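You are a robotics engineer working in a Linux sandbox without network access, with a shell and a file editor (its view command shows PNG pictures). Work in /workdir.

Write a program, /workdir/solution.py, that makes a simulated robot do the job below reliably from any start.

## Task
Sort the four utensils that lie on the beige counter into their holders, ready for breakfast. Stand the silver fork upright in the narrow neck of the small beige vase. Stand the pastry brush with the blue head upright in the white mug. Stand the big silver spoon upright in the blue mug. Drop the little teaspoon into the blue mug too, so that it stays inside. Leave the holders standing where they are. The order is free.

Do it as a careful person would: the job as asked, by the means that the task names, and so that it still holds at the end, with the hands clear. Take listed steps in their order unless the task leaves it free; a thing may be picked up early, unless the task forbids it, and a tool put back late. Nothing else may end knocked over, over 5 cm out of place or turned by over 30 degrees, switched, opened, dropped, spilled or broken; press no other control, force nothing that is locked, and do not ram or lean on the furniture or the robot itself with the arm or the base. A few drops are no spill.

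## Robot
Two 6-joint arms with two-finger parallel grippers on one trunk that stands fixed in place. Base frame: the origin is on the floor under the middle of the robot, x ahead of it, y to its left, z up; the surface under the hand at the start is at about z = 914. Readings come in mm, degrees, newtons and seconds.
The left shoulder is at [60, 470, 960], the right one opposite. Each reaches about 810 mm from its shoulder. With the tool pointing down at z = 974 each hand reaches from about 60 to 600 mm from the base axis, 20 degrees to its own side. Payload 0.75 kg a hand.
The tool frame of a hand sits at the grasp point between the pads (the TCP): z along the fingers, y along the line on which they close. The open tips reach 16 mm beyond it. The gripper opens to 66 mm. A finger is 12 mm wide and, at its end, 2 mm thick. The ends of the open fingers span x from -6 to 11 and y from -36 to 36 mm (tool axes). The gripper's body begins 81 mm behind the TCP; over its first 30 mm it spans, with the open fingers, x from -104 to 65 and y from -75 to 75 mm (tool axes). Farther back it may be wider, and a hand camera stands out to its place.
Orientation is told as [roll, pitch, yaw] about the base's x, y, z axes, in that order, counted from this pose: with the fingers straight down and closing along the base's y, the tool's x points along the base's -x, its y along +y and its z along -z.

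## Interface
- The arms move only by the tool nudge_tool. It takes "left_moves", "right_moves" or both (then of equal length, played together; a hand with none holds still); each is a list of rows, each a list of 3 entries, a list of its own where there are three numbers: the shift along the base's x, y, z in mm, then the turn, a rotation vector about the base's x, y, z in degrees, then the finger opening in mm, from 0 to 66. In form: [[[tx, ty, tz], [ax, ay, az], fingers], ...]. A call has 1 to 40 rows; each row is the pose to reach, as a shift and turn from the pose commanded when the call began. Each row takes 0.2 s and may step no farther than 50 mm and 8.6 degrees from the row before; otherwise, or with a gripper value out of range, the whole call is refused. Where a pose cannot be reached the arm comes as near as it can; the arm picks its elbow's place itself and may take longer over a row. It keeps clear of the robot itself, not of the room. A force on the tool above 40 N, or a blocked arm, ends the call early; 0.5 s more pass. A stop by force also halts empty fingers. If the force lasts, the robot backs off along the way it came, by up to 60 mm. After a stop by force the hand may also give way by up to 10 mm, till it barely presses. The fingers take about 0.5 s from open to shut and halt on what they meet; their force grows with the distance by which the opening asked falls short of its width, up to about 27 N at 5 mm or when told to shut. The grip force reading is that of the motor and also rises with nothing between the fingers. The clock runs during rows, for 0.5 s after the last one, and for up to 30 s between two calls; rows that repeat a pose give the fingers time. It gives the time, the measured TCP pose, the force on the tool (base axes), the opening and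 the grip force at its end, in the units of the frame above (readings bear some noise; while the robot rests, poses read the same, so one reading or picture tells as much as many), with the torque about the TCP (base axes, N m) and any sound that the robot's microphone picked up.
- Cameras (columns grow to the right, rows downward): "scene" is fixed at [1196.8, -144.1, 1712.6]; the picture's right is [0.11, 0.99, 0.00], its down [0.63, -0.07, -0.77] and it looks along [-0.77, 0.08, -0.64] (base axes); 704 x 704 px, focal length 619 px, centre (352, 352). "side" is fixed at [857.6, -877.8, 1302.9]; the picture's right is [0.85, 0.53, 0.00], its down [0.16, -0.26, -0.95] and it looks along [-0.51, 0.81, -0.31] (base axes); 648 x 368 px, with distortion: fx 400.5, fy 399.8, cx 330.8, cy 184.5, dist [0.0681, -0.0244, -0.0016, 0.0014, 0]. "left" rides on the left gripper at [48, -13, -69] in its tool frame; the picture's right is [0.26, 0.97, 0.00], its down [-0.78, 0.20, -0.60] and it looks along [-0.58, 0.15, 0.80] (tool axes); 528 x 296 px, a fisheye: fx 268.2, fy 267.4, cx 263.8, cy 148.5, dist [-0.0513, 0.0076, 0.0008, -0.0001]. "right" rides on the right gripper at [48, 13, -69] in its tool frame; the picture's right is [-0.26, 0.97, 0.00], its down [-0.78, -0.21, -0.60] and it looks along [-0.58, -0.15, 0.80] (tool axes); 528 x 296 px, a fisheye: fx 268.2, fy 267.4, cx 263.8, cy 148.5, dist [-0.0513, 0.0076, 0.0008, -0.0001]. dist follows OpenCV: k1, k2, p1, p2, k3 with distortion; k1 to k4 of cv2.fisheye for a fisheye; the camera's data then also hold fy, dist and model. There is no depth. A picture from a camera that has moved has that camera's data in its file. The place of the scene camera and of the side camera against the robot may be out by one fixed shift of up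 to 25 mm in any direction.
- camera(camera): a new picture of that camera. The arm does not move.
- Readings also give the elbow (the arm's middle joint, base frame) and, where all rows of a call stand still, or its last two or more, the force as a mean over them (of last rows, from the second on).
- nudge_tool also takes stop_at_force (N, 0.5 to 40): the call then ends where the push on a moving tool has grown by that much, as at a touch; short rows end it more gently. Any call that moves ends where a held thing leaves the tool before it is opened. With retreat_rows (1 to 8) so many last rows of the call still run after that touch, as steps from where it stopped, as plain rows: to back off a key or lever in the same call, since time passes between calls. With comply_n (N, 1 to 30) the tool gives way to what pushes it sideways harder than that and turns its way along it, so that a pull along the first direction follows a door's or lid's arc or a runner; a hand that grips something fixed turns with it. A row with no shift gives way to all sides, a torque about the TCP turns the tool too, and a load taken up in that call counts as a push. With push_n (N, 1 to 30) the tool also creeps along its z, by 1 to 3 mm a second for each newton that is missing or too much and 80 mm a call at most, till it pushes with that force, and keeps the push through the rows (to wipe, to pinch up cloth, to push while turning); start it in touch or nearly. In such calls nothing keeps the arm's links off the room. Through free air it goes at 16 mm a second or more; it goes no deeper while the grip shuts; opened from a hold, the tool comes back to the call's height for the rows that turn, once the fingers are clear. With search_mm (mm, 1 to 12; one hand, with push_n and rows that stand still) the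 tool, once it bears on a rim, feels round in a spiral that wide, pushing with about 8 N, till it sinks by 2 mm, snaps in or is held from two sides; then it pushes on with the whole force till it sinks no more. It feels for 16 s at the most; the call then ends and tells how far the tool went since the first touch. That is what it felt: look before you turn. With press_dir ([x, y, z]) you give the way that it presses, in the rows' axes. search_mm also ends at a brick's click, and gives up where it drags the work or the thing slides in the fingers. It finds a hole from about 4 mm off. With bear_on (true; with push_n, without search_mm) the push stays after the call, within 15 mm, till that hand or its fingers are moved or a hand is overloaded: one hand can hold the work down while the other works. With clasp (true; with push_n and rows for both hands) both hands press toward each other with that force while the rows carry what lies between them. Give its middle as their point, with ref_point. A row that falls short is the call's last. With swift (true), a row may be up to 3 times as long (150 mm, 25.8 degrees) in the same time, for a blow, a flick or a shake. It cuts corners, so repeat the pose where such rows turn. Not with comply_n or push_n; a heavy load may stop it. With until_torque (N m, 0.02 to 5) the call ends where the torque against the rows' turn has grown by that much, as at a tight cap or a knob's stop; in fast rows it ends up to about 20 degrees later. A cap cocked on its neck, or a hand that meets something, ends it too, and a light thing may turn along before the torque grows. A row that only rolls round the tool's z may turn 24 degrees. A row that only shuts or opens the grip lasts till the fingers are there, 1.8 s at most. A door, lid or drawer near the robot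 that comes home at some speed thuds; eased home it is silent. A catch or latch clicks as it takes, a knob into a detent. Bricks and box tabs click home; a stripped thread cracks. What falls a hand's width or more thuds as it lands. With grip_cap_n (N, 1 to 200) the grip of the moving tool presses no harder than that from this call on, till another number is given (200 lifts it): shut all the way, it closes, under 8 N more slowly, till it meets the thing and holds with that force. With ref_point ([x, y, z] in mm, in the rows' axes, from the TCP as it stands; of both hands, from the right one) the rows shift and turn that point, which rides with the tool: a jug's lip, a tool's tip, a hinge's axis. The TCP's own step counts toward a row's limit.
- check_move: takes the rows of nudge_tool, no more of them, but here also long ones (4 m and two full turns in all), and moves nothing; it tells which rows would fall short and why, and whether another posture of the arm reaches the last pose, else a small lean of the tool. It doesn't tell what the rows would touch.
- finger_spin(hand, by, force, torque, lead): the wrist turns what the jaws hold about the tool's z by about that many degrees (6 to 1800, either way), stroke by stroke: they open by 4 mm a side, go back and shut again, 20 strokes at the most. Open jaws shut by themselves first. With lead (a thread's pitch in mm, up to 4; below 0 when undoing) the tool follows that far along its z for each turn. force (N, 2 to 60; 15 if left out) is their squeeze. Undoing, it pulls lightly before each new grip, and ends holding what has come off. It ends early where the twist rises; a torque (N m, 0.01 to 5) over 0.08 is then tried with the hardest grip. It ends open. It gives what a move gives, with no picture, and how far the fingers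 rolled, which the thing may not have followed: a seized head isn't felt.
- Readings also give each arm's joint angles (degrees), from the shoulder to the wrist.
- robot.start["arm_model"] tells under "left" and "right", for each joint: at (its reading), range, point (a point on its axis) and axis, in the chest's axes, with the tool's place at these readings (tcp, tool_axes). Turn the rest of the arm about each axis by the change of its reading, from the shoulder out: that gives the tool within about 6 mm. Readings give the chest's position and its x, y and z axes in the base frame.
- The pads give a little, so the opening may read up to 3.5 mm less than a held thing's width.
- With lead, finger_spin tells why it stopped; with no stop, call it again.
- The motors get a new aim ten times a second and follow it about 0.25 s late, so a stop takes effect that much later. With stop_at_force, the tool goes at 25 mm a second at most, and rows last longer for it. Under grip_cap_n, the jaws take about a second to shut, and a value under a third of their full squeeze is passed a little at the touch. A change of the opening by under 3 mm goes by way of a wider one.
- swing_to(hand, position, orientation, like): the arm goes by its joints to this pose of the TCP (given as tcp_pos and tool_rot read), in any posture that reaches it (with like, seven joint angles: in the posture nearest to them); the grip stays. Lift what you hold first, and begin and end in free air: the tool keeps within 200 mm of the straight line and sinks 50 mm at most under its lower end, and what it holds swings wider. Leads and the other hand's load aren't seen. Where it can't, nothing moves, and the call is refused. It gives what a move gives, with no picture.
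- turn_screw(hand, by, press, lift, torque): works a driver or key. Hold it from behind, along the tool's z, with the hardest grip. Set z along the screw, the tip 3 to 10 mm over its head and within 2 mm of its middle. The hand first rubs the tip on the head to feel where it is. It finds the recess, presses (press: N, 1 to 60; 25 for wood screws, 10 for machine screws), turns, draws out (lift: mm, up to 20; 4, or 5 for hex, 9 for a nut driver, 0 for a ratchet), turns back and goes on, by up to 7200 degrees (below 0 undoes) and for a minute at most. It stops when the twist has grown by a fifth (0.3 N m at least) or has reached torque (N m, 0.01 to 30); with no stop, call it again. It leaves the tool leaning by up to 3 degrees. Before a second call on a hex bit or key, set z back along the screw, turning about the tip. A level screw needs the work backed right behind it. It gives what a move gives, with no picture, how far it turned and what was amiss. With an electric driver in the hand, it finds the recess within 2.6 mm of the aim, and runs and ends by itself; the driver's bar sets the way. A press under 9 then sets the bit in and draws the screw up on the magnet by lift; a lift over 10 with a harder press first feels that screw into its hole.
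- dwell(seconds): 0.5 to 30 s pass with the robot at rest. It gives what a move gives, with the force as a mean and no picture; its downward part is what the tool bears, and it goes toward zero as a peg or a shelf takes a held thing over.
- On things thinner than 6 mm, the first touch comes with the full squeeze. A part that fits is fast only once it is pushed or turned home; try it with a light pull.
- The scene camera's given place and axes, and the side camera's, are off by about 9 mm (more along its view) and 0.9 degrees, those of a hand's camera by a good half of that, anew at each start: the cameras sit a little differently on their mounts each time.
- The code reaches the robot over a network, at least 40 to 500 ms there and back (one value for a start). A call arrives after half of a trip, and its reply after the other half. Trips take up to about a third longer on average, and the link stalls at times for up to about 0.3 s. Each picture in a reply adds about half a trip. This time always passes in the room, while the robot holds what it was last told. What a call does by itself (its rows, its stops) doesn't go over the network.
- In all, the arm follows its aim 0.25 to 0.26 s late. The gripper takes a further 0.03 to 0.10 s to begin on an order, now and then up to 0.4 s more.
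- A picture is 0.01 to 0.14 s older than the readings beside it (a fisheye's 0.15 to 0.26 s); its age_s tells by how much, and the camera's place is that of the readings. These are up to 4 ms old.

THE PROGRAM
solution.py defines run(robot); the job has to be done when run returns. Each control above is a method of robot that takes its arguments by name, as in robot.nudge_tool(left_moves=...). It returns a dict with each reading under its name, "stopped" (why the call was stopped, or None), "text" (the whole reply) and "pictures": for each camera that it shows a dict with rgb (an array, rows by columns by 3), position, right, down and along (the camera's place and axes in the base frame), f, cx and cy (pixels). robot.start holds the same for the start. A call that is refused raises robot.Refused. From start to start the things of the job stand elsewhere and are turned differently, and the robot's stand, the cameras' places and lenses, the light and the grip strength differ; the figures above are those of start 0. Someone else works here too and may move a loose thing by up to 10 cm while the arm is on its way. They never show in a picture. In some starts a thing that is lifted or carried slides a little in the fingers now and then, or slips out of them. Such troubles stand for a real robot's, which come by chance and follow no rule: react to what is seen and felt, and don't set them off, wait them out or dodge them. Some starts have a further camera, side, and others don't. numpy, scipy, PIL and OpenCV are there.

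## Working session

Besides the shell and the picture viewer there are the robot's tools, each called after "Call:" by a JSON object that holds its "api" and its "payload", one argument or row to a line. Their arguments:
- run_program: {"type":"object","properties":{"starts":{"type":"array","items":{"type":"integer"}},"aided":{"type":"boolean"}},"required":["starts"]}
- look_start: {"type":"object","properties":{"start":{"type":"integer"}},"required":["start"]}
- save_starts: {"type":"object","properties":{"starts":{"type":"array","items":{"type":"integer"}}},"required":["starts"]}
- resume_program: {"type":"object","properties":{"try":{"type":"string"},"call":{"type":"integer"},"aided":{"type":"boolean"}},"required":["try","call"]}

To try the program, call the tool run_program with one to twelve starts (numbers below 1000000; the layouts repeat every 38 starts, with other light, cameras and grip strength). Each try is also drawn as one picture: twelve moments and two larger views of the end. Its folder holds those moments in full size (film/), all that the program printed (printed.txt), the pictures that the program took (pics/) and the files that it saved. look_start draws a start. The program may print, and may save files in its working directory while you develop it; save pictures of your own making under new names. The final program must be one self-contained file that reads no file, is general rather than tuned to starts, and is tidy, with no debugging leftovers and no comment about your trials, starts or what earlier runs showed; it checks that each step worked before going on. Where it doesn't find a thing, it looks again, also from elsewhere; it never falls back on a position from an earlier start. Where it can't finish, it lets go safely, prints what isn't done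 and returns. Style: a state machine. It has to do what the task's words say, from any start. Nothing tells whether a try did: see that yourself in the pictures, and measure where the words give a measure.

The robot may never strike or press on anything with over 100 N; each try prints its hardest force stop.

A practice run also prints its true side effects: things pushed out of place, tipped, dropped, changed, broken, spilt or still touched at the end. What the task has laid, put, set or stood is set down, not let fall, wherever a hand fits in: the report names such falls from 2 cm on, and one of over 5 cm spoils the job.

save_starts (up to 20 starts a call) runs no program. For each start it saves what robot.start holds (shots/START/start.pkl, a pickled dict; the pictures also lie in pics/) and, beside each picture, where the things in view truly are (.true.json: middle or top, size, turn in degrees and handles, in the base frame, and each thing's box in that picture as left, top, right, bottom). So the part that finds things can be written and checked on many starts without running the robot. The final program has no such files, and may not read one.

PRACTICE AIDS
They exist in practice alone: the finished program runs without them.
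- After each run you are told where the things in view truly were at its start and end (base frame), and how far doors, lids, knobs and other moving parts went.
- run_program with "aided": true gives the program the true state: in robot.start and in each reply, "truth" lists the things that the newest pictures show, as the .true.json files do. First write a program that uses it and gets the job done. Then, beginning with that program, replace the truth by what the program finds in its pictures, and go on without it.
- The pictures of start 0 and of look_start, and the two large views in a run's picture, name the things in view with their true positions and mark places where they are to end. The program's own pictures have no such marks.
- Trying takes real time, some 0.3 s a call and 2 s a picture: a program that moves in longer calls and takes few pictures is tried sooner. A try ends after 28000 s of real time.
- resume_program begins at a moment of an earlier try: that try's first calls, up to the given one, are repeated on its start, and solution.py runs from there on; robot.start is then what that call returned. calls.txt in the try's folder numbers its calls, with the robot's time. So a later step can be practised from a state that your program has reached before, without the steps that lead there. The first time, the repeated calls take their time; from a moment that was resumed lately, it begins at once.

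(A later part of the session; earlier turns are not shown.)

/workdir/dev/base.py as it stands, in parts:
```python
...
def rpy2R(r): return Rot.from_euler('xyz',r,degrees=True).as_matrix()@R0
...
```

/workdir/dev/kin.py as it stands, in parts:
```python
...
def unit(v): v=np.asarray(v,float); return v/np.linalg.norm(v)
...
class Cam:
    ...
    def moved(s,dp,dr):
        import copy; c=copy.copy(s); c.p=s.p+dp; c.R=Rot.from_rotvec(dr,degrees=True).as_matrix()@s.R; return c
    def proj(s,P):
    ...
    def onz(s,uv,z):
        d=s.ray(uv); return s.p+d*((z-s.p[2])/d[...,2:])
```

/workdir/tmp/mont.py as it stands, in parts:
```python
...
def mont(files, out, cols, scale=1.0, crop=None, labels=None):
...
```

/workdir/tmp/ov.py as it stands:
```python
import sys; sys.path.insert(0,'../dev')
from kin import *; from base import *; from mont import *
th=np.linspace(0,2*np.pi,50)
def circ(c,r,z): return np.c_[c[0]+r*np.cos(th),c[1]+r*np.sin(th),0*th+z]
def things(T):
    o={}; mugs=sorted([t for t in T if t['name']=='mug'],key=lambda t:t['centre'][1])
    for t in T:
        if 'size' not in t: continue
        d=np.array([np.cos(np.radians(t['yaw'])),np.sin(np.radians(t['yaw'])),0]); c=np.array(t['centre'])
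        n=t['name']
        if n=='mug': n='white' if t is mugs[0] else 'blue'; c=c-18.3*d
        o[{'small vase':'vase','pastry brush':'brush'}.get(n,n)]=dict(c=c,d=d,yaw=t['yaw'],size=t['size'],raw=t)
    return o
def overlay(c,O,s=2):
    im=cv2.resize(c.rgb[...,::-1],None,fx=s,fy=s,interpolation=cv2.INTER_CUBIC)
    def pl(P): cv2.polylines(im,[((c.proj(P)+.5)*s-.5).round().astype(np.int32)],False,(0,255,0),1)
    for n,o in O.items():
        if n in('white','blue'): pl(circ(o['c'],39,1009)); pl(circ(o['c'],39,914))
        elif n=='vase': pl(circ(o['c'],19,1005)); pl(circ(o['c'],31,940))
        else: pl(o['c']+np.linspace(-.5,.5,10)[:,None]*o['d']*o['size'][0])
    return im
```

```bash
cd /workdir; grep -v 'camera real' runs/004_start0/printed.txt | cut -c1-190 | head -90; echo; grep -v 'camera real\|nudge_tool real.*None' runs/004_start12/printed.txt | cut -c1-190 | head -70
```

```text
1 nudge_tool real 6.6 t 5.5 stopped None []
   jmove [ 560. -150. 1250.] err [ 1.9 -0.2 -7.6] [-0.4  1.3  0.3] q [  13.   37.   36.   86.   78. -109.] [  13.   38.   36.   86.   78. -108.] 65.8
3 nudge_tool real 6.8 t 12.0 stopped None []
   jmove [ 560. -150. 1250.] err [  5.5   0.9 -11.8] [-1.2  1.  -0.6] q [13. 37. 36. 86. 78. 71.] [14. 38. 36. 85. 77. 72.] 65.8
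5 nudge_tool real 3.7 t 16.0 stopped None []
   jmove [ 560. -150. 1250.] err [  8.2   2.2 -19.7] [-0.5  2.6 -0.8] q [ 13.  37.  36.  86.  78. -19.] [ 14.  38.  39.  86.  77. -19.] 65.8
7 nudge_tool real 6.3 t 22.2 stopped None []
   jmove [ 560. -150. 1250.] err [ 2.4  1.5 -6.4] [-1.   0.6  0.5] q [ 13.  37.  36.  86.  78. 161.] [ 14.  39.  34.  85.  78. 163.] 65.8
9 nudge_tool real 8.1 t 29.1 stopped None []
   jmove [ 300. -470. 1160.] err [ 4.7  1.1 -0.3] [ 0.1  0.1 -0. ] q [  0. -20.  91.   0. 109.   0.] [  0. -18.  90.   0. 109.   0.] 65.8
10 nudge_tool real 4.5 t 32.5 stopped None []
   jmove [ 519. -405. 1039.] err [-4.  -0.5 -3.4] [ 0.5  0.9 -0.4] q [ 17.  30.  54. -23. 108. -65.] [ 17.  30.  55. -22. 108. -64.] 65.8
12 nudge_tool real 1.9 t 34.4 stopped None []
   cmd [ 519.2 -405.2  978.5] err [-2.8 -1.  -1.4] [ 0.5  0.4 -0.1] F [7.0, 2.5, 5.8] grip 65.8 0.0 q [16.9, 29.7, 0.0, 66.5, -21.1, 96.7, -60.3]
14 nudge_tool real 2.2 t 36.3 stopped None []
   cmd [ 519.2 -405.2  943.5] err [-2.2 -0.2  1.2] [0.7 0.4 0. ] F [4.3, 1.8, 7.2] grip 40.0 0.0 q [16.9, 30.8, 0.0, 70.8, -20.8, 91.4, -58.5]
16 nudge_tool real 2.2 t 38.5 stopped stopped in row 1 (right hand): the force on the tool changed by as much as was asked; the commanded pose now lies on the row's line, as far along as the
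   cmd [ 519.2 -405.2  916.5] err [-2.1 -0.1 15.3] [0.5 0.3 0. ] F [-10.9, -3.1, -2.6] grip 40.3 0.8 q [17.0, 31.5, 0.0, 72.4, -21.0, 89.5, -57.5]
17 nudge_tool real 2.4 t 40.2 stopped None []
   cmd [ 519.2 -405.2  931.8] err [-3.4 -0.1  0.9] [ 0.6  0.8 -0. ] F [-9.2, -2.6, 0.3] grip 11.8 26.8 q [16.9, 31.5, 0.0, 72.2, -20.7, 90.0, -57.8]
   TRUTH fork [511.0, -430.0, 925.0] yaw 82.0 tilt 0 [914.0, 936.0] in tool c [19.7 -1.  17.5] d [-0.83  0.12 -0.54]
18 nudge_tool real 3.9 t 41.9 stopped None []
   cmd [ 519.2 -405.2 1011.8] err [ -1.8   1.6 -14.3] [ 0.2  2.6 -0.2] F [-7.5, -2.7, -10.1] grip 11.7 27.5 q [17.0, 31.5, 0.0, 59.8, -21.2, 103.4, -62.7]
   TRUTH fork [513.0, -428.0, 990.0] yaw 83.0 tilt 2 [978.0, 1002.0] in tool c [19.2 -1.6 17.3] d [-0.85  0.09 -0.52]
20 nudge_tool real 5.6 t 45.7 stopped None []
   jmove [ 390. -470. 1160.] err [ 4.9  0.5 -0.1] [-0.1  0.9  0.3] q [  0.  -3.  74.   0. 109.   0.] [  0.  -1.  72.  -0. 110.  -0.] 11.8
   TRUTH fork [375.0, -472.0, 1145.0] yaw 7.0 tilt 23 [1097.0, 1192.0] in tool c [19.7 -2.4 15.2] d [-0.85  0.1  -0.51]
21 nudge_tool real 7.9 t 49.9 stopped None []
   jmove [ 520.  -60. 1200.] err [ 1.8 -0.4 -2.5] [-0.6  1.   0.1] q [ 30.  25.  51.  48.  57. -52.] [ 30.  26.  49.  48.  59. -51.] 11.3
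   TRUTH fork [526.0, -57.0, 1176.0] yaw 158.0 tilt 90 [1078.0, 1275.0] in tool c [17.6 -3.3 13.1] d [-0.83  0.12 -0.55]
24 nudge_tool real 8.3 t 56.1 stopped None []
   jmove [ 478.   78. 1215.] err [-0.3  0.6  1.7] [ 0.9 -0.   0. ] q [ -32.   19.   93. -142.   66.  -27.] [ -32.   19.   92. -141.   66.  -28.] 65.7
NO IK [ 520.  -60. 1200.]
26 nudge_tool real 9.3 t 62.0 stopped None []
   jmove [ 300.  470. 1160.] err [ 3.9  0.2 -7.5] [-0.3  1.4 -0.1] q [  0. -20.  91.   0. 109.   0.] [  0. -18.  91.  -0. 109.   0.] 65.7
27 nudge_tool real 7.5 t 66.3 stopped None []
   jmove [ 390. -470. 1160.] err [7.6 1.8 2.4] [0.4 0.8 0.4] q [  0.  -3.  74.   0. 109.   0.] [  0.  -0.  70.   0. 111.  -0.] 10.7
   TRUTH fork [378.0, -470.0, 1147.0] yaw 7.0 tilt 22 [1101.0, 1194.0] in tool c [19.4 -1.8 15.7] d [-0.86  0.11 -0.5 ]
28 nudge_tool real 5.3 t 69.7 stopped None []
   jmove [ 519. -405. 1012.] err [-2.6 -0.6  2.9] [ 0.6  0.9 -0.3] q [ 17.  30.  60. -22. 103. -62.] [ 17.  30.  59. -21. 104. -63.] 10.6
29 nudge_tool real 3.7 t 71.4 stopped None []
   cmd [ 519.2 -405.2  934.8] err [-0.9 -0.2  8.4] [0.6 0.2 0.1] F [4.5, 1.1, 6.7] grip 10.7 27.1 q [16.9, 31.0, 0.0, 70.8, -21.0, 91.1, -58.3]
30 nudge_tool real 2.5 t 73.2 stopped None []
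   cmd [ 519.2 -405.2  934.8] err [-1.7 -0.6  7. ] [0.5 0.4 0.1] F [5.4, 1.6, 6.2] grip 39.7 0.0 q [16.9, 31.0, 0.0, 71.1, -21.0, 91.0, -58.3]
31 nudge_tool real 1.9 t 74.9 stopped None []
   cmd [ 519.2 -405.2 1011.8] err [ -2.5   0.  -13. ] [-0.   2.6  0. ] F [-4.7, -1.2, -8.3] grip 39.7 0.0 q [16.9, 31.1, 0.0, 60.3, -21.5, 103.2, -62.9]
   TRUTH fork [514.0, -429.0, 925.0] yaw 83.0 tilt 0 [914.0, 936.0] in tool c [-10.4  -6.   76.7] d [-0.83  0.09 -0.55]
32 nudge_tool real 4.6 t 78.3 stopped None []
   jmove [ 300. -470. 1160.] err [ 4.4 -0.3  5.4] [-0.   0.3  0.3] q [  0. -20.  91.   0. 109.   0.] [ -0. -18.  88.   0. 110.  -0.] 65.5
no pick brush
no pick spoon
33 nudge_tool real 3.3 t 81.4 stopped None []
   jmove [ 473.  275. 1039.] err [-2.6  3.1 -2.4] [1.1 0.3 0. ] q [-18.  27.  58. -18. 105. -61.] [-18.  27.  58. -17. 106. -61.] 65.7
35 nudge_tool real 3.0 t 83.5 stopped None []
   cmd [472.8 274.6 979. ] err [-0.2  0.8 -0.4] [0.6 0.1 0.1] F [2.4, 0.1, 5.6] grip 65.7 0.0 q [18.2, 27.5, 0.0, 68.6, 16.5, 94.8, 58.2]
37 nudge_tool real 1.8 t 85.5 stopped None []
   cmd [472.8 274.6 944. ] err [-0.6  1.2  0.1] [ 0.8 -0.   0.2] F [3.5, -0.8, 5.7] grip 39.7 0.2 q [18.2, 28.5, 0.0, 73.6, 16.3, 88.9, 56.6]
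39 nudge_tool real 2.0 t 87.7 stopped stopped in row 1 (left hand): the force on the tool changed by as much as was asked; the commanded pose now lies on the row's line, as far along as the 
   cmd [472.8 274.6 917. ] err [-0.9  1.2 12.1] [ 0.6 -0.   0.2] F [-3.8, 1.4, -0.9] grip 39.7 0.1 q [18.1, 29.2, 0.0, 75.5, 16.4, 86.5, 55.8]
40 nudge_tool real 2.2 t 89.4 stopped None []
   cmd [472.8 274.6 929.1] err [-1.9  1.9  1.6] [0.9 0.4 0.4] F [-14.9, 5.0, -4.1] grip 0.0 20.6 q [18.2, 29.2, 0.0, 75.2, 16.3, 87.2, 56.1]
   TRUTH teaspoon [554.0, 281.0, 921.0] yaw 35.0 tilt 5 [913.0, 929.0] in tool c [-65.3 -50.5 -14. ] d [-0.94 -0.1  -0.34]
41 nudge_tool real 1.8 t 91.2 stopped None []
   cmd [ 472.8  274.6 1009.1] err [  0.7   1.4 -10.6] [ 1.5  1.9 -0.2] F [-2.4, 1.2, -8.1] grip 0.0 20.8 q [18.2, 29.0, 0.0, 62.6, 16.5, 101.2, 59.7]
   TRUTH teaspoon [554.0, 281.0, 921.0] yaw 35.0 tilt 5 [913.0, 929.0] in tool c [-87.4 -50.8  47.9] d [-0.93 -0.09 -0.35]
43 nudge_tool real 3.6 t 94.3 stopped None []
   jmove [ 390.  470. 1160.] err [ 6.  -0.2 -1. ] [-0.2  1.   0.1] q [  0.  -3.  74.   0. 109.   0.] [  0.  -1.  72.  -0. 110.  -0.] 0.0
   TRUTH teaspoon [554.0, 281.0, 921.0] yaw 35.0 tilt 5 [913.0, 929.0] in tool c [-161.8 -188.3  235.9] d [-0.82  0.57 -0.02]
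44 nudge_tool real 6.4 t 98.7 stopped None []
   jmove [ 520.   60. 1200.] err [ 0.2 -0.1  2.7] [0.3 0.7 0.2] q [-29.  23.  58. -56.  52.  60.] [-30.  23.  56. -55.  53.  58.] 0.0
   TRUTH teaspoon [554.0, 281.0, 921.0] yaw 35.0 tilt 5 [913.0, 929.0] in tool c [332.3  99.4 -95.3] d [ 0.09  0.95 -0.29]
47 nudge_tool real 5.7 t 104.9 stopped None []
   jmove [ 478.  -78. 1215.] err [ 3.6 -0.3  4.4] [-0.5 -0.2 -0.3] q [ 32.  19.  93. 142.  67.  27.] [ 31.  19.  91. 141.  66.  28.] 65.5
49 nudge_tool real 3.3 t 107.7 stopped None []
   jmove [ 520.   60. 1200.] err [ 54.  -39.6 115.9] [ -7.3 -33.  -48. ] q [ -58.   37.   33. -118.  -74.  118.] [-41.  29.  46. -53.   2.  55.] 0.0
   TRUTH teaspoon [554.0, 281.0, 921.0] yaw 35.0 tilt 5 [913.0, 929.0] in tool c [ 348.6  160.1 -277.7] d [0.1  0.97 0.22]
52 nudge_tool real 7.7 t 113.9 stopped None []
   jmove [ 300. -470. 1160.] err [ 6.  -1.  -2.6] [0.2 1.4 0.1] q [  0. -20.  91.   0. 109.   0.] [ -0. -18.  90.   0. 110.  -0.] 65.5
53 nudge_tool real 3.3 t 116.0 stopped None []
   jmove [ 390.  470. 1160.] err [ 211.7 -439.1  197.4] [ -38.7 -110.4  -33.2] q [  0.  -3.  74.   0. 109.   0.] [-37.  45.  16. -59.   9.  62.] 0.0
   TRUTH teaspoon [554.0, 281.0, 921.0] yaw 35.0 tilt 5 [913.0, 929.0] in tool c [ 325.6  104.4 -371.9] d [0.19 0.97 0.16]
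54 nudge_tool real 2.3 t 117.0 stopped None []
   jmove [ 473.  275. 1009.] err [ 131.6 -243.3  345.4] [   0.7 -142.8  -45.4] q [-18.  27.  64. -17. 100. -59.] [-37.  46.  15. -57.   9.  60.] 0.0
55 nudge_tool real 1.9 t 118.1 stopped None []
   cmd [472.8 274.6 932.1] err [ 131.6 -243.8  422.1] [   0.6 -143.2  -45.3] F [0.0, 2.4, 3.4] grip 0.0 20.9 q [36.8, 45.9, 0.0, 15.1, 59.6, 8.7, -62.9]
56 nudge_tool real 2.2 t 119.8 stopped None []
   cmd [472.8 274.6 932.1] err [ 134.5 -245.8  416.1] [   0.7 -142.5  -45.3] F [0.0, 0.6, 1.1] grip 40.0 0.0 q [36.8, 45.8, 0.0, 16.1, 60.7, 8.2, -63.9]
57 nudge_tool real 1.4 t 120.9 stopped None []
   cmd [ 472.8  274.6 1009.1] err [ 134.7 -245.1  339.4] [   0.9 -142.4  -45.2] F [-8.4, 0.3, 7.2] grip 40.0 0.1 q [36.8, 45.9, 0.0, 15.9, 58.0, 8.2, -61.2]
   TRUTH teaspoon [554.0, 281.0, 921.0] yaw 35.0 tilt 5 [913.0, 929.0] in tool c [ 318.9  106.6 -368.5] d [0.19 0.97 0.17]

NO IK [ 560. -150. 1250.]
NO IK [ 560. -150. 1250.]
NO IK [ 560. -150. 1250.]
NO IK [ 560. -150. 1250.]
   jmove [ 300. -470. 1160.] err [ 0.6  0.  -1.7] [ 0.1  0.4 -0.2] q [  0. -20.  91.   0. 109.   0.] [ -0. -19.  91.   0. 109.   0.] 66.3
   jmove [ 490. -402. 1039.] err [-3.2  0.2 -3.8] [-1.2  1.1  0.2] q [-2. 16. 77. 25. 91. 82.] [-2. 16. 77. 24. 91. 83.] 66.3
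   cmd [ 490.4 -402.4  978.5] err [ 0.4 -0.5  0.3] [-1.2  0.4  0. ] F [3.6, 0.1, 6.0] grip 66.3 0.0 q [-1.7, 17.5, 0.0, 85.3, 23.9, 81.3, 78.8]
   cmd [ 490.4 -402.4  943.5] err [-0.8 -0.2 -0. ] [-1.   0.2  0.1] F [4.0, -0.9, 5.8] grip 40.0 0.1 q [-1.7, 19.1, 0.0, 89.9, 24.6, 75.6, 76.0]
8 nudge_tool real 2.0 t 9.5 stopped stopped in row 2 (right hand): the force on the tool changed by as much as was asked; the commanded pose now lies on the row's line, as far along as the t
   cmd [ 490.4 -402.4  916.5] err [-0.5 -0.8  7.3] [-0.7  0.4 -0.3] F [-6.4, 0.2, -1.4] grip 39.7 0.0 q [-1.9, 20.5, 0.0, 91.9, 25.3, 72.8, 74.7]
   cmd [ 490.4 -402.4  923.8] err [-0.7 -1.2 -0.1] [-0.9  0.3 -0. ] F [-3.4, 0.6, -0.1] grip 16.4 25.2 q [-1.9, 20.5, 0.0, 91.8, 25.1, 72.8, 74.5]
   TRUTH fork [492.0, -375.0, 925.0] yaw -83.0 tilt 0 [914.0, 936.0] in tool c [26.4  4.8 10.3] d [-0.84  0.02 -0.54]
   cmd [ 490.4 -402.4 1003.8] err [  1.5  -0.4 -12.7] [-0.9  1.7  0.1] F [-1.6, -1.0, -9.1] grip 16.7 24.9 q [-1.8, 18.1, 0.0, 82.2, 24.0, 84.9, 80.2]
   TRUTH fork [492.0, -373.0, 993.0] yaw -82.0 tilt 1 [981.0, 1006.0] in tool c [27.9  2.7 10.4] d [-0.86  0.05 -0.51]
   jmove [ 390. -470. 1160.] err [ 7.7 -0.2 -6.1] [0.9 1.6 0.2] q [  0.  -3.  74.   0. 109.   0.] [ -1.  -0.  72.   1. 110.  -0.] 16.6
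   TRUTH fork [373.0, -470.0, 1135.0] yaw 4.0 tilt 29 [1077.0, 1192.0] in tool c [24.2 -0.  19.6] d [-0.77  0.08 -0.63]
   jmove [ 520.  -60. 1200.] err [ 1.6 -1.2 -3.9] [-0.5  1.1  1. ] q [ 30.  25.  51.  48.  57. -52.] [ 30.  26.  49.  48.  59. -52.] 15.9
   TRUTH fork [529.0, -64.0, 1184.0] yaw -133.0 tilt 99 [1086.0, 1283.0] in tool c [11.2 -8.1  4.4] d [-0.74  0.09 -0.66]
   jmove [ 478.   78. 1215.] err [ 0.1 -0.5 -1.4] [1.1 0.2 0.2] q [ -32.   19.   93. -142.   66.  -27.] [ -32.   19.   93. -141.   65.  -28.] 66.1
NO IK [ 520.  -60. 1200.]
   jmove [ 300.  470. 1160.] err [ 1.2  0.8 -5.1] [-0.1  1.   0.1] q [  0. -20.  91.   0. 109.   0.] [  0. -19.  91.  -0. 109.   0.] 66.1
   jmove [ 390. -470. 1160.] err [7.2 2.9 1.1] [1.  0.5 0.9] q [  0.  -3.  74.   0. 109.   0.] [ -0.  -1.  71.   1. 110.  -1.] 15.7
   TRUTH fork [373.0, -468.0, 1142.0] yaw 5.0 tilt 29 [1084.0, 1199.0] in tool c [24.  -0.9 19.3] d [-0.79  0.03 -0.62]
   jmove [ 490. -402. 1004.] err [ 1.3 -0.5  7.5] [-1.2 -0.6  0.5] q [-2. 16. 83. 25. 85. 80.] [-2. 16. 81. 24. 86. 80.] 15.6
   cmd [ 490.4 -402.4  926.8] err [-0.6 -0.9  6.6] [-1.2 -0.6  0.3] F [3.6, 0.3, 5.6] grip 15.6 24.8 q [-1.8, 19.4, 0.0, 91.5, 24.8, 73.4, 74.7]
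   cmd [ 490.4 -402.4  926.8] err [-0.6 -0.4  6.2] [-0.9 -0.6  0.4] F [2.6, -0.3, 4.4] grip 40.6 0.1 q [-1.8, 19.4, 0.0, 91.6, 25.0, 73.3, 74.4]
   cmd [ 490.4 -402.4 1003.8] err [ -0.9  -0.8 -12.5] [-0.6  1.6  0.4] F [-1.7, 1.3, -9.1] grip 40.6 0.0 q [-2.0, 17.7, 0.0, 82.9, 24.2, 84.9, 79.6]
   TRUTH fork [493.0, -375.0, 925.0] yaw -82.0 tilt 0 [914.0, 936.0] in tool c [-2.2  8.  71.7] d [-0.84  0.01 -0.54]
   jmove [ 300. -470. 1160.] err [ 6.3 -0.2  4.2] [1.  0.  0.5] q [  0. -20.  91.   0. 109.   0.] [ -1. -18.  88.   1. 110.  -1.] 65.8
   jmove [ 413. -192. 1040.] err [-1.3 -3.9  1.8] [0.3 0.3 0.5] q [39. 11. 80. -3. 79. 15.] [39. 10. 81. -2. 79. 14.] 65.8
   cmd [ 412.9 -191.7  979.8] err [ 1.8 -1.6  6.5] [ 0.8 -0.3  0.7] F [2.5, 1.8, 7.8] grip 65.8 0.1 q [38.7, 11.8, 0.0, 89.5, -1.9, 68.3, 13.5]
   cmd [ 412.9 -191.7  944.8] err [ 2.9 -0.6  6.5] [ 0.8 -0.2  0.7] F [3.5, 1.7, 6.0] grip 40.0 0.1 q [38.7, 13.7, 0.0, 93.6, -1.9, 62.3, 13.8]
31 nudge_tool real 2.5 t 55.1 stopped stopped in row 2 (right hand): the force on the tool changed by as much as was asked; the commanded pose now lies on the row's line, as far along as the
   cmd [ 412.9 -191.7  917.8] err [ 2.6 -0.8 11.7] [ 0.9 -0.3  0.4] F [1.9, 1.8, 3.4] grip 40.0 0.1 q [38.8, 14.9, 0.0, 96.4, -2.1, 58.2, 14.3]
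   cmd [ 412.9 -191.7  929.5] err [ 2.  -1.7  0.3] [ 0.6 -0.2  0.8] F [0.0, -0.4, 0.8] grip 22.7 24.6 q [38.7, 14.9, 0.0, 96.3, -2.1, 58.6, 13.8]
   TRUTH brush [391.0, -200.0, 920.0] yaw 27.0 tilt 0 [914.0, 926.0] in tool c [25.8  4.4  5.3] d [-0.99  0.    0.16]
   cmd [ 412.9 -191.7 1009.5] err [  3.1  -0.6 -13.3] [-0.3  0.9  0.6] F [-0.8, -1.3, -10.3] grip 22.7 25.6 q [38.8, 12.7, 0.0, 86.1, -2.1, 72.3, 13.6]
   TRUTH brush [391.0, -199.0, 987.0] yaw 27.0 tilt 1 [979.0, 995.0] in tool c [26.6  4.8  5.1] d [-0.99  0.01  0.16]
   jmove [ 390. -470. 1160.] err [ 9.6  1.7 -4.8] [1.  0.8 0.6] q [  0.  -3.  74.   0. 109.   0.] [ -0.  -0.  72.   1. 109.  -1.] 22.7
   TRUTH brush [374.0, -468.0, 1147.0] yaw 6.0 tilt 10 [1123.0, 1170.0] in tool c [25.5  0.4  8.6] d [-0.99  0.09  0.14]
   jmove [ 520.  -60. 1200.] err [ 6.3 -0.4 -1. ] [ 0.5 -0.   1.3] q [ 28.  20.  74.  94.  45. -96.] [ 28.  22.  72.  94.  47. -95.] 22.7
   TRUTH brush [541.0, -72.0, 1190.0] yaw 74.0 tilt 83 [1087.0, 1294.0] in tool c [  8.9 -17.3  -7.4] d [-0.99  0.    0.12]
   jmove [ 478.   78. 1215.] err [-0.   1.2 -3.6] [0.6 0.2 0.2] q [ -32.   19.   93. -142.   66.  -27.] [ -32.   19.   93. -142.   66.  -27.] 66.1
   jmove [ 520.  -60. 1200.] err [ 5.3  1.2 -1.8] [-1.4 -0.7  1.2] q [ 59.  31.  56.  91. -66. -93.] [ 58.  31.  57.  90. -64. -93.] 22.7
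   TRUTH brush [535.0, -86.0, 1160.0] yaw 0.0 tilt 75 [1058.0, 1262.0] in tool c [ 39.  -25.2  11.7] d [-0.96  0.    0.27]
   jmove [ 300.  470. 1160.] err [ 3.2 -0.2 -5.3] [-0.2  1.4  0.2] q [  0. -20.  91.   0. 109.   0.] [  0. -18.  91.  -0. 109.  -0.] 66.1
   jmove [ 390. -470. 1160.] err [204.3 402.8 118. ] [ 30.1 -95.3  27. ] q [  0.  -3.  74.   0. 109.   0.] [ 38.  23.  60.  42.  -2. -44.] 22.7
   TRUTH brush [611.0, -84.0, 1266.0] yaw -5.0 tilt 89 [1162.0, 1369.0] in tool c [ 12.7 -23.2   1.8] d [-0.99 -0.03  0.14]
   jmove [ 413. -192. 1010.] err [215.  213.5 231.6] [ 51.3 -78.5  18.5] q [39. 11. 86. -3. 73. 15.] [  39.   54.   16. -138.  -10.  136.] 22.3
   cmd [ 412.9 -191.7  932.5] err [221.3 215.9 205.7] [ 50.  -77.2  18.1] F [21.6, 22.7, -2.1] grip 22.3 24.9 q [39.1, 48.1, 0.0, 45.3, -22.3, -16.0, 18.9]
   cmd [ 412.9 -191.7  932.5] err [220.  216.4 206.2] [ 50.4 -77.4  18.5] F [19.8, 22.0, -1.1] grip 40.4 0.0 q [39.1, 48.0, 0.0, 45.5, -23.0, -16.5, 19.5]
   cmd [ 412.9 -191.7 1009.5] err [214.8 213.  232. ] [ 51.3 -78.4  18.2] F [-13.0, 2.6, 9.4] grip 40.4 0.0 q [39.2, 53.5, 0.0, 16.0, -138.6, -9.7, 136.7]
   TRUTH brush [637.0, -124.0, 929.0] yaw -93.0 tilt 90 [904.0, 954.0] in tool c [ 288.5  -89.4 -166.3] d [-0.2  -0.67 -0.71]
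   jmove [ 300. -470. 1160.] err [289.  280.8 187. ] [ 23.7 -93.6  21.6] q [  0. -20.  91.   0. 109.   0.] [  28.   10.   64. -175.  -10.  175.] 66.1
no pick spoon
   jmove [ 467.  289. 1039.] err [-2.3  2.5 -3.7] [0.6 0.7 0.1] q [-32.  11.  82.  19.  80. -70.] [-32.  11.  83.  19.  80. -70.] 66.1
   cmd [467.4 289.4 979. ] err [-1.7  1.5 -0. ] [0.  0.3 0.1] F [2.4, -1.2, 6.1] grip 66.1 0.0 q [32.0, 12.5, 0.0, 91.6, -19.6, 69.6, 73.8]
   cmd [467.4 289.4 944. ] err [-1.6  1.4 -0.3] [ 0.   0.3 -0. ] F [2.9, -1.7, 6.4] grip 40.2 0.0 q [32.0, 14.5, 0.0, 95.7, -20.5, 63.8, 76.0]
57 nudge_tool real 1.9 t 103.4 stopped stopped in row 1 (left hand): the force on the tool changed by as much as was asked; the commanded pose now lies on the row's line, as far along as the
   cmd [467.4 289.4 917. ] err [-2.6  2.3 15.8] [0.4 0.3 0.1] F [-7.4, 5.1, -2.7] grip 40.2 0.3 q [32.1, 15.2, 0.0, 97.0, -21.2, 62.2, 77.1]
   cmd [467.4 289.4 932.8] err [-3.4  2.8  0.1] [0.4 0.8 0.1] F [-7.2, 3.4, 0.1] grip 4.2 25.5 q [31.9, 15.2, 0.0, 96.9, -20.7, 62.6, 76.6]
   TRUTH teaspoon [476.0, 301.0, 921.0] yaw -144.0 tilt 8 [912.0, 930.0] in tool c [-10.   -0.1  16.2] d [ 0.94 -0.01 -0.34]
   cmd [ 467.4  289.4 1012.8] err [ -1.2   2.2 -11.5] [1.3 2.1 0.3] F [-1.5, 2.6, -8.7] grip 4.2 25.2 q [31.9, 13.1, 0.0, 86.2, -19.0, 76.3, 71.6]
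   TRUTH teaspoon [478.0, 301.0, 990.0] yaw -143.0 tilt 6 [980.0, 999.0] in tool c [-10.6   0.1  15.6] d [ 0.93  0.03 -0.37]
   jmove [ 390.  470. 1160.] err [ 5.6  1.2 -4.5] [-0.   1.8  0.4] q [  0.  -3.  74.   0. 109.   0.] [  0.  -0.  72.  -0. 110.  -0.] 4.2
   TRUTH teaspoon [406.0, 471.0, 1139.0] yaw -179.0 tilt 23 [1106.0, 1173.0] in tool c [-10.9  -0.3  16.2] d [ 0.94  0.01 -0.33]
   jmove [ 520.   60. 1200.] err [ 1.6  1.5 -3.4] [1.4 1.  0.1] q [ -29.   23.   58.  -56.   52. -120.] [ -29.   23.   56.  -54.   54. -122.] 4.4
   TRUTH teaspoon [526.0, 51.0, 1181.0] yaw -45.0 tilt 88 [1111.0, 1251.0] in tool c [-10.6  -1.3  16.1] d [ 0.94 -0.04 -0.34]
   jmove [ 478.  -78. 1215.] err [ 112.2 -105.5  131.1] [109.5 128.   61.8] q [ 32.  19.  93. 142.  67.  27.] [  28.   11.   64. -176.   -9.  176.] 66.1
   jmove [ 520.   60. 1200.] err [ 55.4 -38.  109.5] [ -7.3 -31.5 -47.9] q [ -58.   37.   33. -118.  -74.  -62.] [ -40.   29.   47.  -39.    3. -139.] 4.4
```

```bash
cd /workdir/tmp; python3 - <<'E'
import sys; sys.path.insert(0,'../dev')
from kin import *; from base import *; from mont import *
L=pickle.load(open('../runs/004_start0/log.pkl','rb'))
ims=[]; last=None
for n,k,r in L:
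    if 'right_tcp_pos' in r: last=r
    if n=='camera' and k['camera']=='scene':
        c=Cam(r['pictures']['scene']); p=np.array(last['right_tcp_pos']); R=rpy2R(last['right_tool_rot'])
        v=unit(p-c.p); ax=R[:,0] if abs(R[:,0]@v)<.5 else R[:,1]
        zz,aa=np.meshgrid(np.arange(-260,60,1/3),np.arange(-130,130,1/3))
        uv=c.proj(p+zz[...,None]*R[:,2]+aa[...,None]*ax).astype(np.float32)
        im=cv2.remap(c.rgb[...,::-1],uv[...,0],uv[...,1],cv2.INTER_CUBIC); im=(255*(im/255.)**0.55).astype(np.uint8)
        for z in range(-260,60,20):
            for a in range(-120,130,20): cv2.circle(im,((z+260)*3,(a+130)*3),2,(0,0,255) if z==0 or a==0 else (0,255,0),-1)
        ims.append(im)
mont(ims[:4],'m1.png',2)
E
```

```text
(no output)
```

View /workdir/tmp/m1.png

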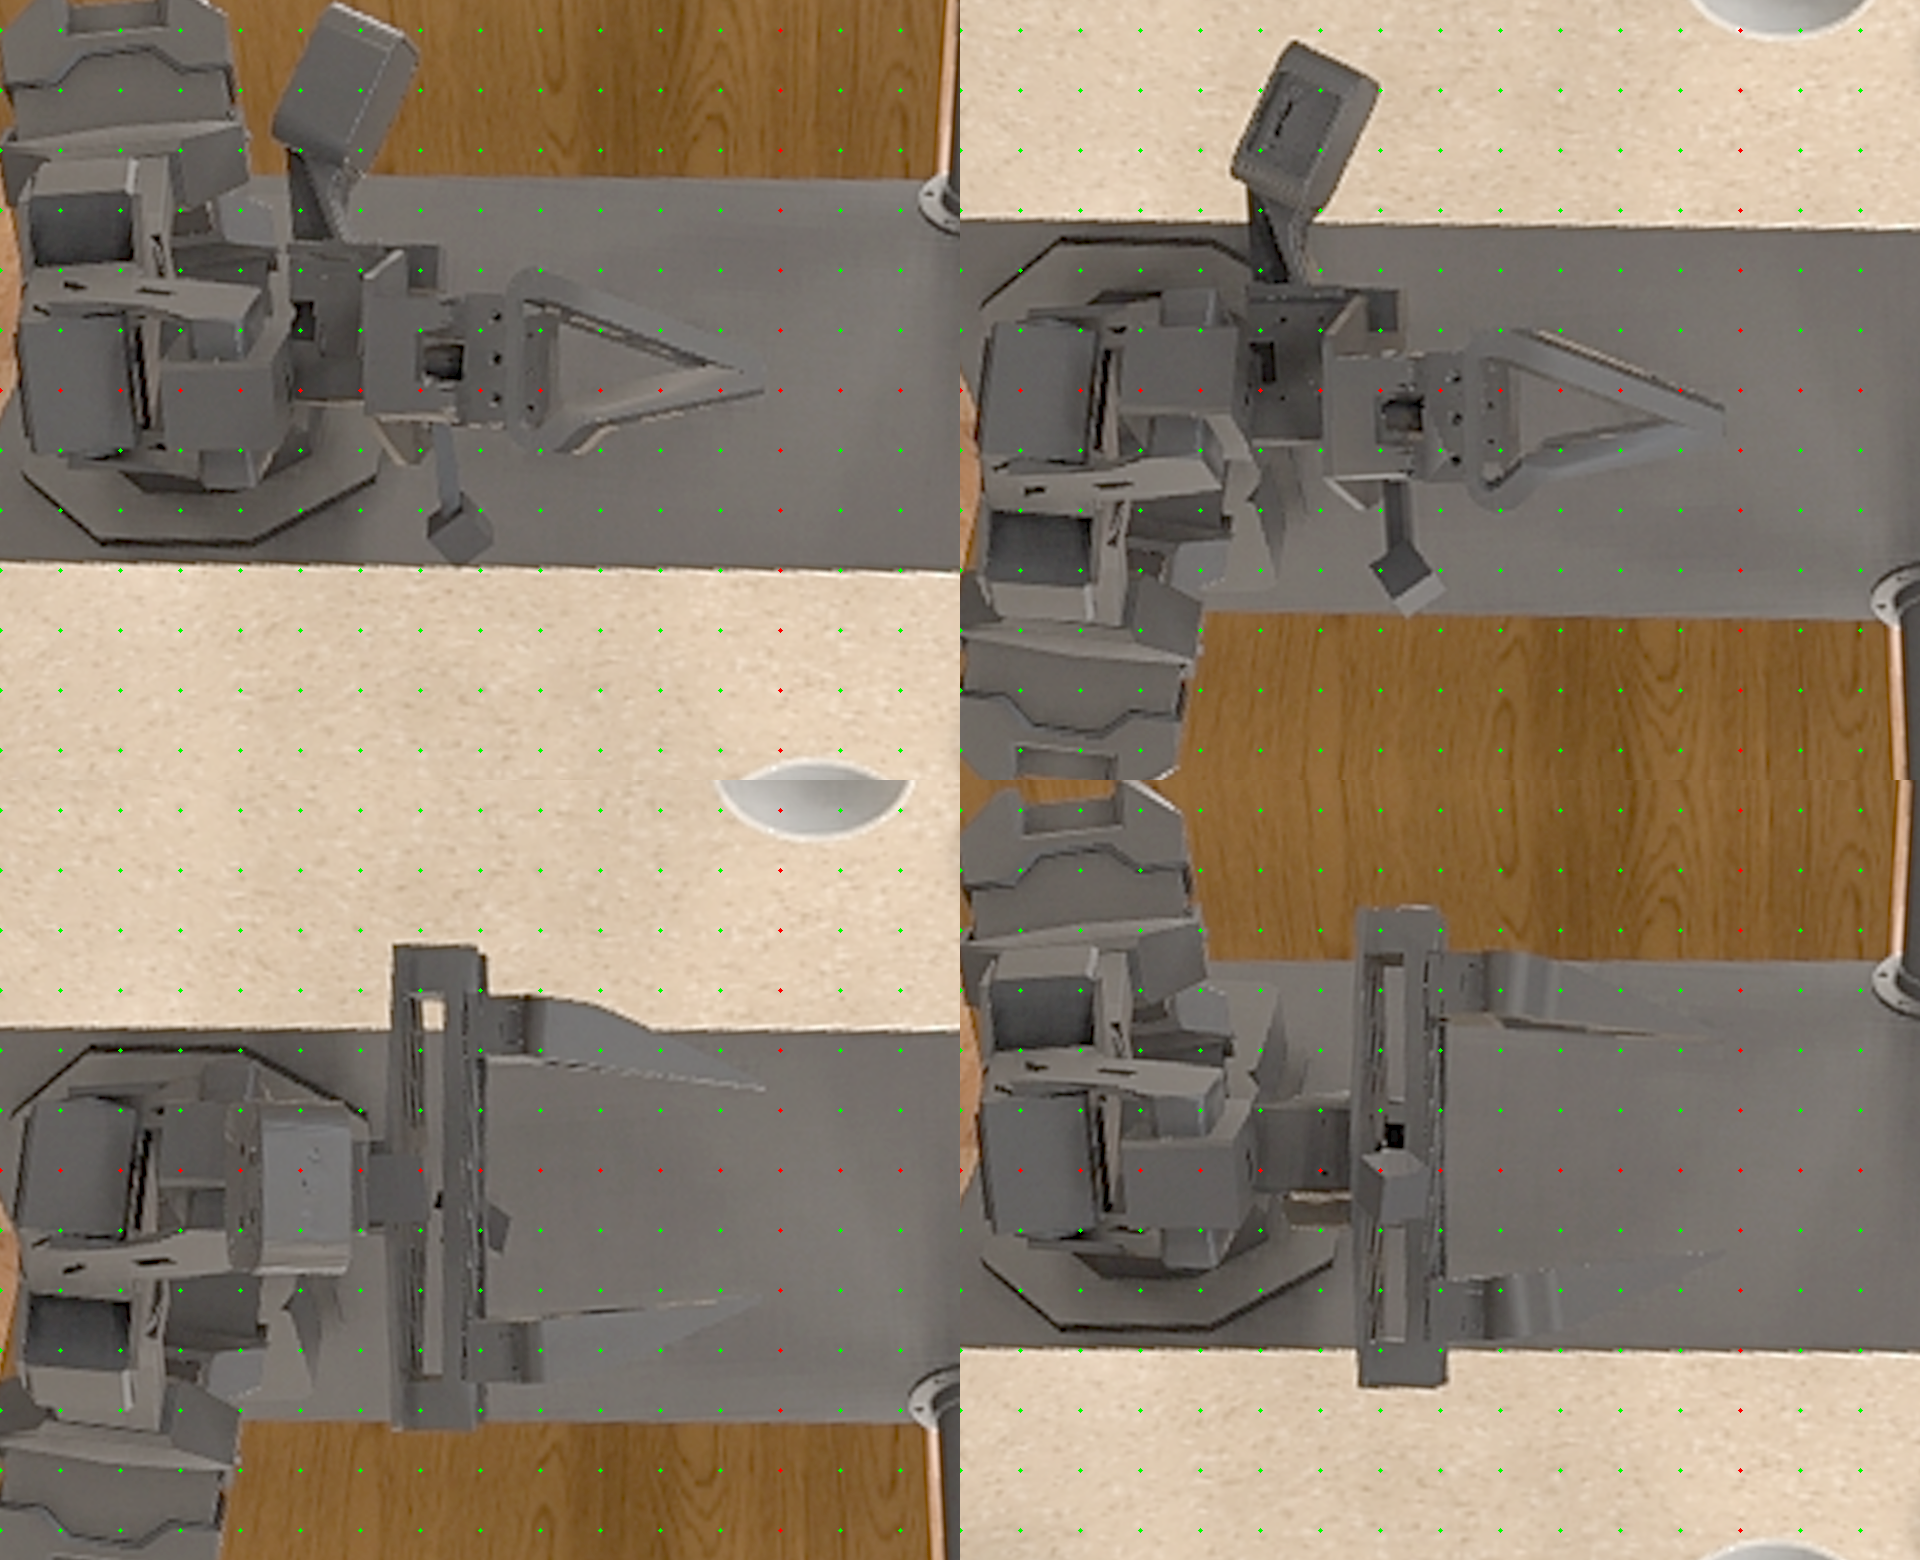

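```bash
cd /workdir/tmp; cat > tex.py <<'E'
from ov import *
from scipy.optimize import least_squares
RES=1.25
X0,X1,Y0,Y1=240,900,-700,700
gx,gy=np.meshgrid(np.arange(X0,X1,RES),np.arange(Y0,Y1,RES),indexing='ij')
GRID=np.stack([gx,gy,0*gx+914],-1)
def ortho(c):
    uv=c.proj(GRID[::4,::4]).astype(np.float32)
    h,w=c.rgb.shape[:2]
    ii,jj=np.meshgrid(np.arange(GRID.shape[0])/4,np.arange(GRID.shape[1])/4,indexing='ij')
    uv=cv2.remap(uv,jj.astype(np.float32),ii.astype(np.float32),cv2.INTER_LINEAR,borderValue=(-1e4,-1e4))
    g=np.log(c.rgb.astype(np.float32)+8)@np.float32([.2,.35,.45])
    lum=c.rgb.mean(2); ok=(lum>0.55*np.percentile(lum,80))&(c.rgb.min(2)<250)&(c.rgb[...,2]>0.45*c.rgb[...,0])
    ok=cv2.erode(ok.astype(np.uint8),np.ones((5,5)),borderValue=0)
    m=cv2.remap(ok,uv[...,0],uv[...,1],cv2.INTER_NEAREST).astype(np.float32)
    d=GRID-c.p; r=np.linalg.norm(d,axis=-1); m*=(r*r/abs(d[...,2])/c.f[0]<3.0)&(d@c.R[:,2]>0)
    g=cv2.remap(g,uv[...,0],uv[...,1],cv2.INTER_CUBIC)
    bl=lambda a,s:cv2.GaussianBlur(a*m,(0,0),s)/(cv2.GaussianBlur(m,(0,0),s)+1e-4)
    t=bl(g,0.9)-bl(g,3); t/=np.sqrt(bl(t*t,8))+1e-3
    return np.clip(t,-2.5,2.5)*m,m
def match(A,ma,B,mb,rad,n=20,step=24):
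    out=[]
    for i in range(n,A.shape[0]-n,step):
        for j in range(n,A.shape[1]-n,step):
            if (ma[i-n:i+n,j-n:j+n]*mb[i-n:i+n,j-n:j+n]).mean()<0.6: continue
            i0,j0=max(0,i-n-rad),max(0,j-n-rad)
            r=cv2.matchTemplate(B[i0:i+n+rad,j0:j+n+rad],A[i-n:i+n,j-n:j+n],cv2.TM_CCORR)/(4*n*n)
            a,b=np.unravel_index(r.argmax(),r.shape)
            if not(0<a<r.shape[0]-1 and 0<b<r.shape[1]-1): continue
            sub=lambda l,c,r:0.5*(l-r)/(l-2*c+r)
            out.append((*GRID[i,j,:2],X0+RES*(i0+n+a+sub(*r[a-1:a+2,b])),Y0+RES*(j0+n+b+sub(*r[a,b-1:b+2])),r[a,b]))
    return np.array(out).reshape(-1,5)
def register(c0,B,mb,verbose=False):
    c=c0; x=np.zeros(6); info=[]
    for it,rad in enumerate((48,10,4)):
        A,ma=ortho(c); M=match(A,ma,B,mb,rad)
        if len(M)<6: return None,info+[len(M)]
        H,inl=cv2.estimateAffine2D(M[:,:2].astype(np.float32),M[:,2:4].astype(np.float32),ransacReprojThreshold=3.0 if it==0 else 2,maxIters=5000)
        inl=inl.ravel()>0
        if it: inl[:]=True
        uv=c.proj(np.c_[M[inl,:2],np.full(inl.sum(),914)]); Q=M[inl,2:4]
        f=lambda x:np.r_[(c0.moved(x[:3],x[3:]).onz(uv,914)[:,:2]-Q).ravel(),x[:3]/30,x[3:]/5]
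        s=least_squares(f,x,loss='cauchy',f_scale=1.0); x=s.x; c=c0.moved(x[:3],x[3:])
        e=np.linalg.norm(s.fun[:-6].reshape(-1,2),axis=1); good=e<1.5
        info.append((len(M),int(good.sum()),round(float(np.median(e)),2),round(float(np.median(M[inl,4][good])),2) if good.any() else 0))
    return (c,x,uv[good],Q[good]),info
if __name__=='__main__':
    import time
    for i in range(20):
        s=pickle.load(open(f'../shots/{i}/start.pkl','rb'))
        B,mb=ortho(Cam(s['pictures']['scene']))
        for h in('left','right'):
            t=time.time(); r,info=register(Cam(s['pictures'][h]),B,mb)
            print(i,h,None if r is None else r[1].round(1),info,round(time.time()-t,1))
E
python3 tex.py
```

```text
0 left [ 6.7 -5.  14.7 -0.5  1.2 -3. ] [(40, 39, 0.32, 0.59), (44, 44, 0.32, 0.69), (44, 44, 0.32, 0.69)] 0.7
0 right [  5.5 -26.7   7.2   0.5   0.    2.3] [(105, 92, 0.51, 0.54), (101, 100, 0.45, 0.6), (102, 102, 0.45, 0.59)] 0.7
1 left [-9.  22.7 19.1 -1.8  2.4 -2.7] [(99, 68, 0.29, 0.55), (98, 92, 0.25, 0.62), (100, 93, 0.26, 0.62)] 0.9
1 right [-2.1 -2.   1.8 -2.  -0.4  4.1] [(44, 43, 0.31, 0.52), (54, 53, 0.09, 0.62), (53, 53, 0.07, 0.65)] 0.6
2 left [-5.9 33.   4.5 -1.3  2.2  0.4] [(30, 21, 0.37, 0.41), (21, 20, 0.22, 0.48), (20, 20, 0.18, 0.48)] 0.5
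2 right [-18.1  18.7  13.1   1.   -0.2  -0.9] [(83, 74, 0.3, 0.63), (84, 83, 0.16, 0.68), (84, 83, 0.16, 0.68)] 0.7
3 left [-28.6  51.2  27.7  -0.4   2.6  -3.7] [(55, 34, 0.49, 0.52), (49, 47, 0.51, 0.62), (44, 44, 0.41, 0.6)] 0.7
3 right [-34.9   2.6  14.9   2.3  -2.2   2.2] [(74, 47, 0.44, 0.5), (96, 96, 0.46, 0.72), (96, 96, 0.45, 0.71)] 0.8
4 left [-32.6  10.6   9.1   2.1  -1.   -3.5] [(114, 73, 0.55, 0.49), (108, 106, 0.35, 0.65), (107, 105, 0.33, 0.66)] 0.8
4 right [-51.5 -11.9  29.3   1.9  -2.4  -2.9] [(14, 4, 1.04, 0.21), (18, 14, 0.59, 0.42), (14, 14, 0.18, 0.48)] 0.7
5 left [-25.9  -9.7  11.4   1.1  -1.4  -1.3] [(64, 44, 0.38, 0.48), (45, 39, 0.15, 0.59), (42, 41, 0.18, 0.59)] 0.7
5 right [-25.9 -14.3  12.2   2.4  -0.8   0.8] [(83, 73, 0.38, 0.41), (76, 75, 0.28, 0.49), (77, 75, 0.27, 0.49)] 0.7
6 left [  7.6 -16.   14.7  -4.7   1.    1.8] [(26, 17, 0.44, 0.45), (38, 38, 0.18, 0.57), (38, 38, 0.16, 0.6)] 0.7
6 right [  5.2 -84.   13.8   2.2   1.6   1.7] [(28, 14, 0.6, 0.4), (18, 16, 0.31, 0.39), (17, 15, 0.35, 0.37)] 0.7
7 left [-21.7  -8.8   7.4  -2.3   1.    1.7] [(38, 18, 0.45, 0.49), (38, 26, 0.35, 0.48), (32, 28, 0.28, 0.48)] 0.8
7 right [-19.3 -16.2  11.8  -2.8   2.4   4.7] [(101, 72, 0.42, 0.46), (100, 100, 0.3, 0.72), (102, 102, 0.29, 0.72)] 0.8
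8 left [-21.3  32.4  15.   -0.5   3.8   0.3] [(47, 22, 0.35, 0.41), (40, 36, 0.33, 0.39), (42, 40, 0.35, 0.37)] 0.6
8 right [-15.    8.   14.1   1.5   0.9   0.7] [(68, 56, 0.34, 0.55), (71, 71, 0.25, 0.6), (73, 72, 0.25, 0.59)] 0.7
9 left [ 2.6 31.1 20.1  4.   0.2  0.7] [(13, 4, 0.15, 0.4), (11, 11, 0.15, 0.69), (14, 14, 0.11, 0.63)] 0.7
9 right [ 9.6 13.5  4.8 -3.3  0.8  3.9] [(61, 42, 0.33, 0.48), (70, 70, 0.14, 0.63), (71, 71, 0.12, 0.63)] 0.8
10 left [-6.   2.7  3.2  1.4 -1.3  2.4] [(86, 72, 0.39, 0.66), (84, 84, 0.35, 0.7), (84, 84, 0.34, 0.7)] 0.8
10 right [ 0.6 -2.6  7.7  0.7  0.7  1.8] [(124, 102, 0.32, 0.45), (127, 125, 0.39, 0.43), (123, 120, 0.4, 0.43)] 0.9
11 left [-23.4  14.1  21.6   1.4   2.    2.1] [(39, 25, 0.3, 0.5), (34, 29, 0.27, 0.5), (33, 30, 0.25, 0.51)] 0.8
11 right [-26.1  -1.    4.5  -1.7  -0.7   0.4] [(120, 97, 0.26, 0.61), (109, 109, 0.41, 0.66), (110, 110, 0.4, 0.66)] 0.9
12 left [-12.1  19.   22.4   0.3   0.2  -0.6] [(93, 86, 0.36, 0.52), (91, 86, 0.14, 0.64), (91, 86, 0.14, 0.65)] 0.8
12 right [-11.7   0.8   7.8   4.9  -2.8   3.1] [(109, 45, 0.4, 0.51), (117, 115, 0.25, 0.61), (114, 114, 0.24, 0.62)] 0.8
13 left [-8.2  2.6 17.9 -0.5  2.  -0.8] [(88, 68, 0.25, 0.65), (99, 98, 0.26, 0.65), (99, 99, 0.25, 0.64)] 0.9
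13 right [-2.8 -9.7 -2.5 -3.9  0.2  1.5] [(66, 45, 0.29, 0.53), (59, 56, 0.15, 0.63), (60, 60, 0.16, 0.61)] 0.8
14 left [-36.3   3.8  17.2   2.8   1.5   2.6] [(118, 80, 0.33, 0.57), (126, 116, 0.39, 0.59), (128, 117, 0.39, 0.6)] 0.9
14 right [-29.3   1.1  11.9  -1.4   0.1   0. ] [(92, 55, 0.64, 0.41), (74, 57, 0.88, 0.47), (72, 66, 0.88, 0.44)] 0.8
15 left [-21.2  14.4   1.9  -1.    0.1  -1.7] [(68, 27, 1.25, 0.5), (65, 38, 1.22, 0.47), (59, 39, 1.08, 0.46)] 0.7
15 right [-25.8  -0.6   5.5   0.9   0.5   2.2] [(105, 57, 1.0, 0.58), (103, 55, 1.41, 0.63), (90, 59, 1.2, 0.61)] 0.8
16 left [-7.9 24.8  5.6  0.3 -1.5 -1.1] [(118, 99, 0.39, 0.61), (107, 103, 0.29, 0.67), (109, 103, 0.3, 0.67)] 0.7
16 right [-0.5  1.6 15.4 -1.6  1.7 -2.4] [(59, 24, 0.5, 0.34), (49, 33, 0.73, 0.34), (47, 37, 0.78, 0.32)] 0.8
17 left [-12.6  14.8  11.9   0.3   0.5  -0.6] [(134, 103, 0.38, 0.53), (137, 126, 0.4, 0.54), (131, 128, 0.39, 0.54)] 0.9
17 right [-9.3  8.3 12.6 -2.7 -0.5 -0.5] [(87, 63, 0.31, 0.57), (91, 88, 0.3, 0.61), (92, 92, 0.29, 0.59)] 0.8
18 left [20.6  2.   9.6 -2.9 -0.   0.5] [(51, 38, 0.33, 0.58), (61, 60, 0.29, 0.62), (61, 61, 0.31, 0.62)] 0.7
18 right [40.3 -3.4 -6.4  1.5  0.6 -2.2] [(39, 34, 0.55, 0.56), (48, 43, 0.55, 0.62), (48, 44, 0.58, 0.61)] 0.7
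19 left [-10.2  -4.3  10.9  -1.5  -0.3   3.6] [(75, 66, 0.44, 0.49), (78, 78, 0.31, 0.63), (78, 78, 0.31, 0.63)] 0.8
19 right [-15.8 -15.4  10.7   0.4   0.8  -0.8] [(80, 69, 0.37, 0.58), (70, 67, 0.33, 0.57), (68, 67, 0.32, 0.58)] 0.8
```

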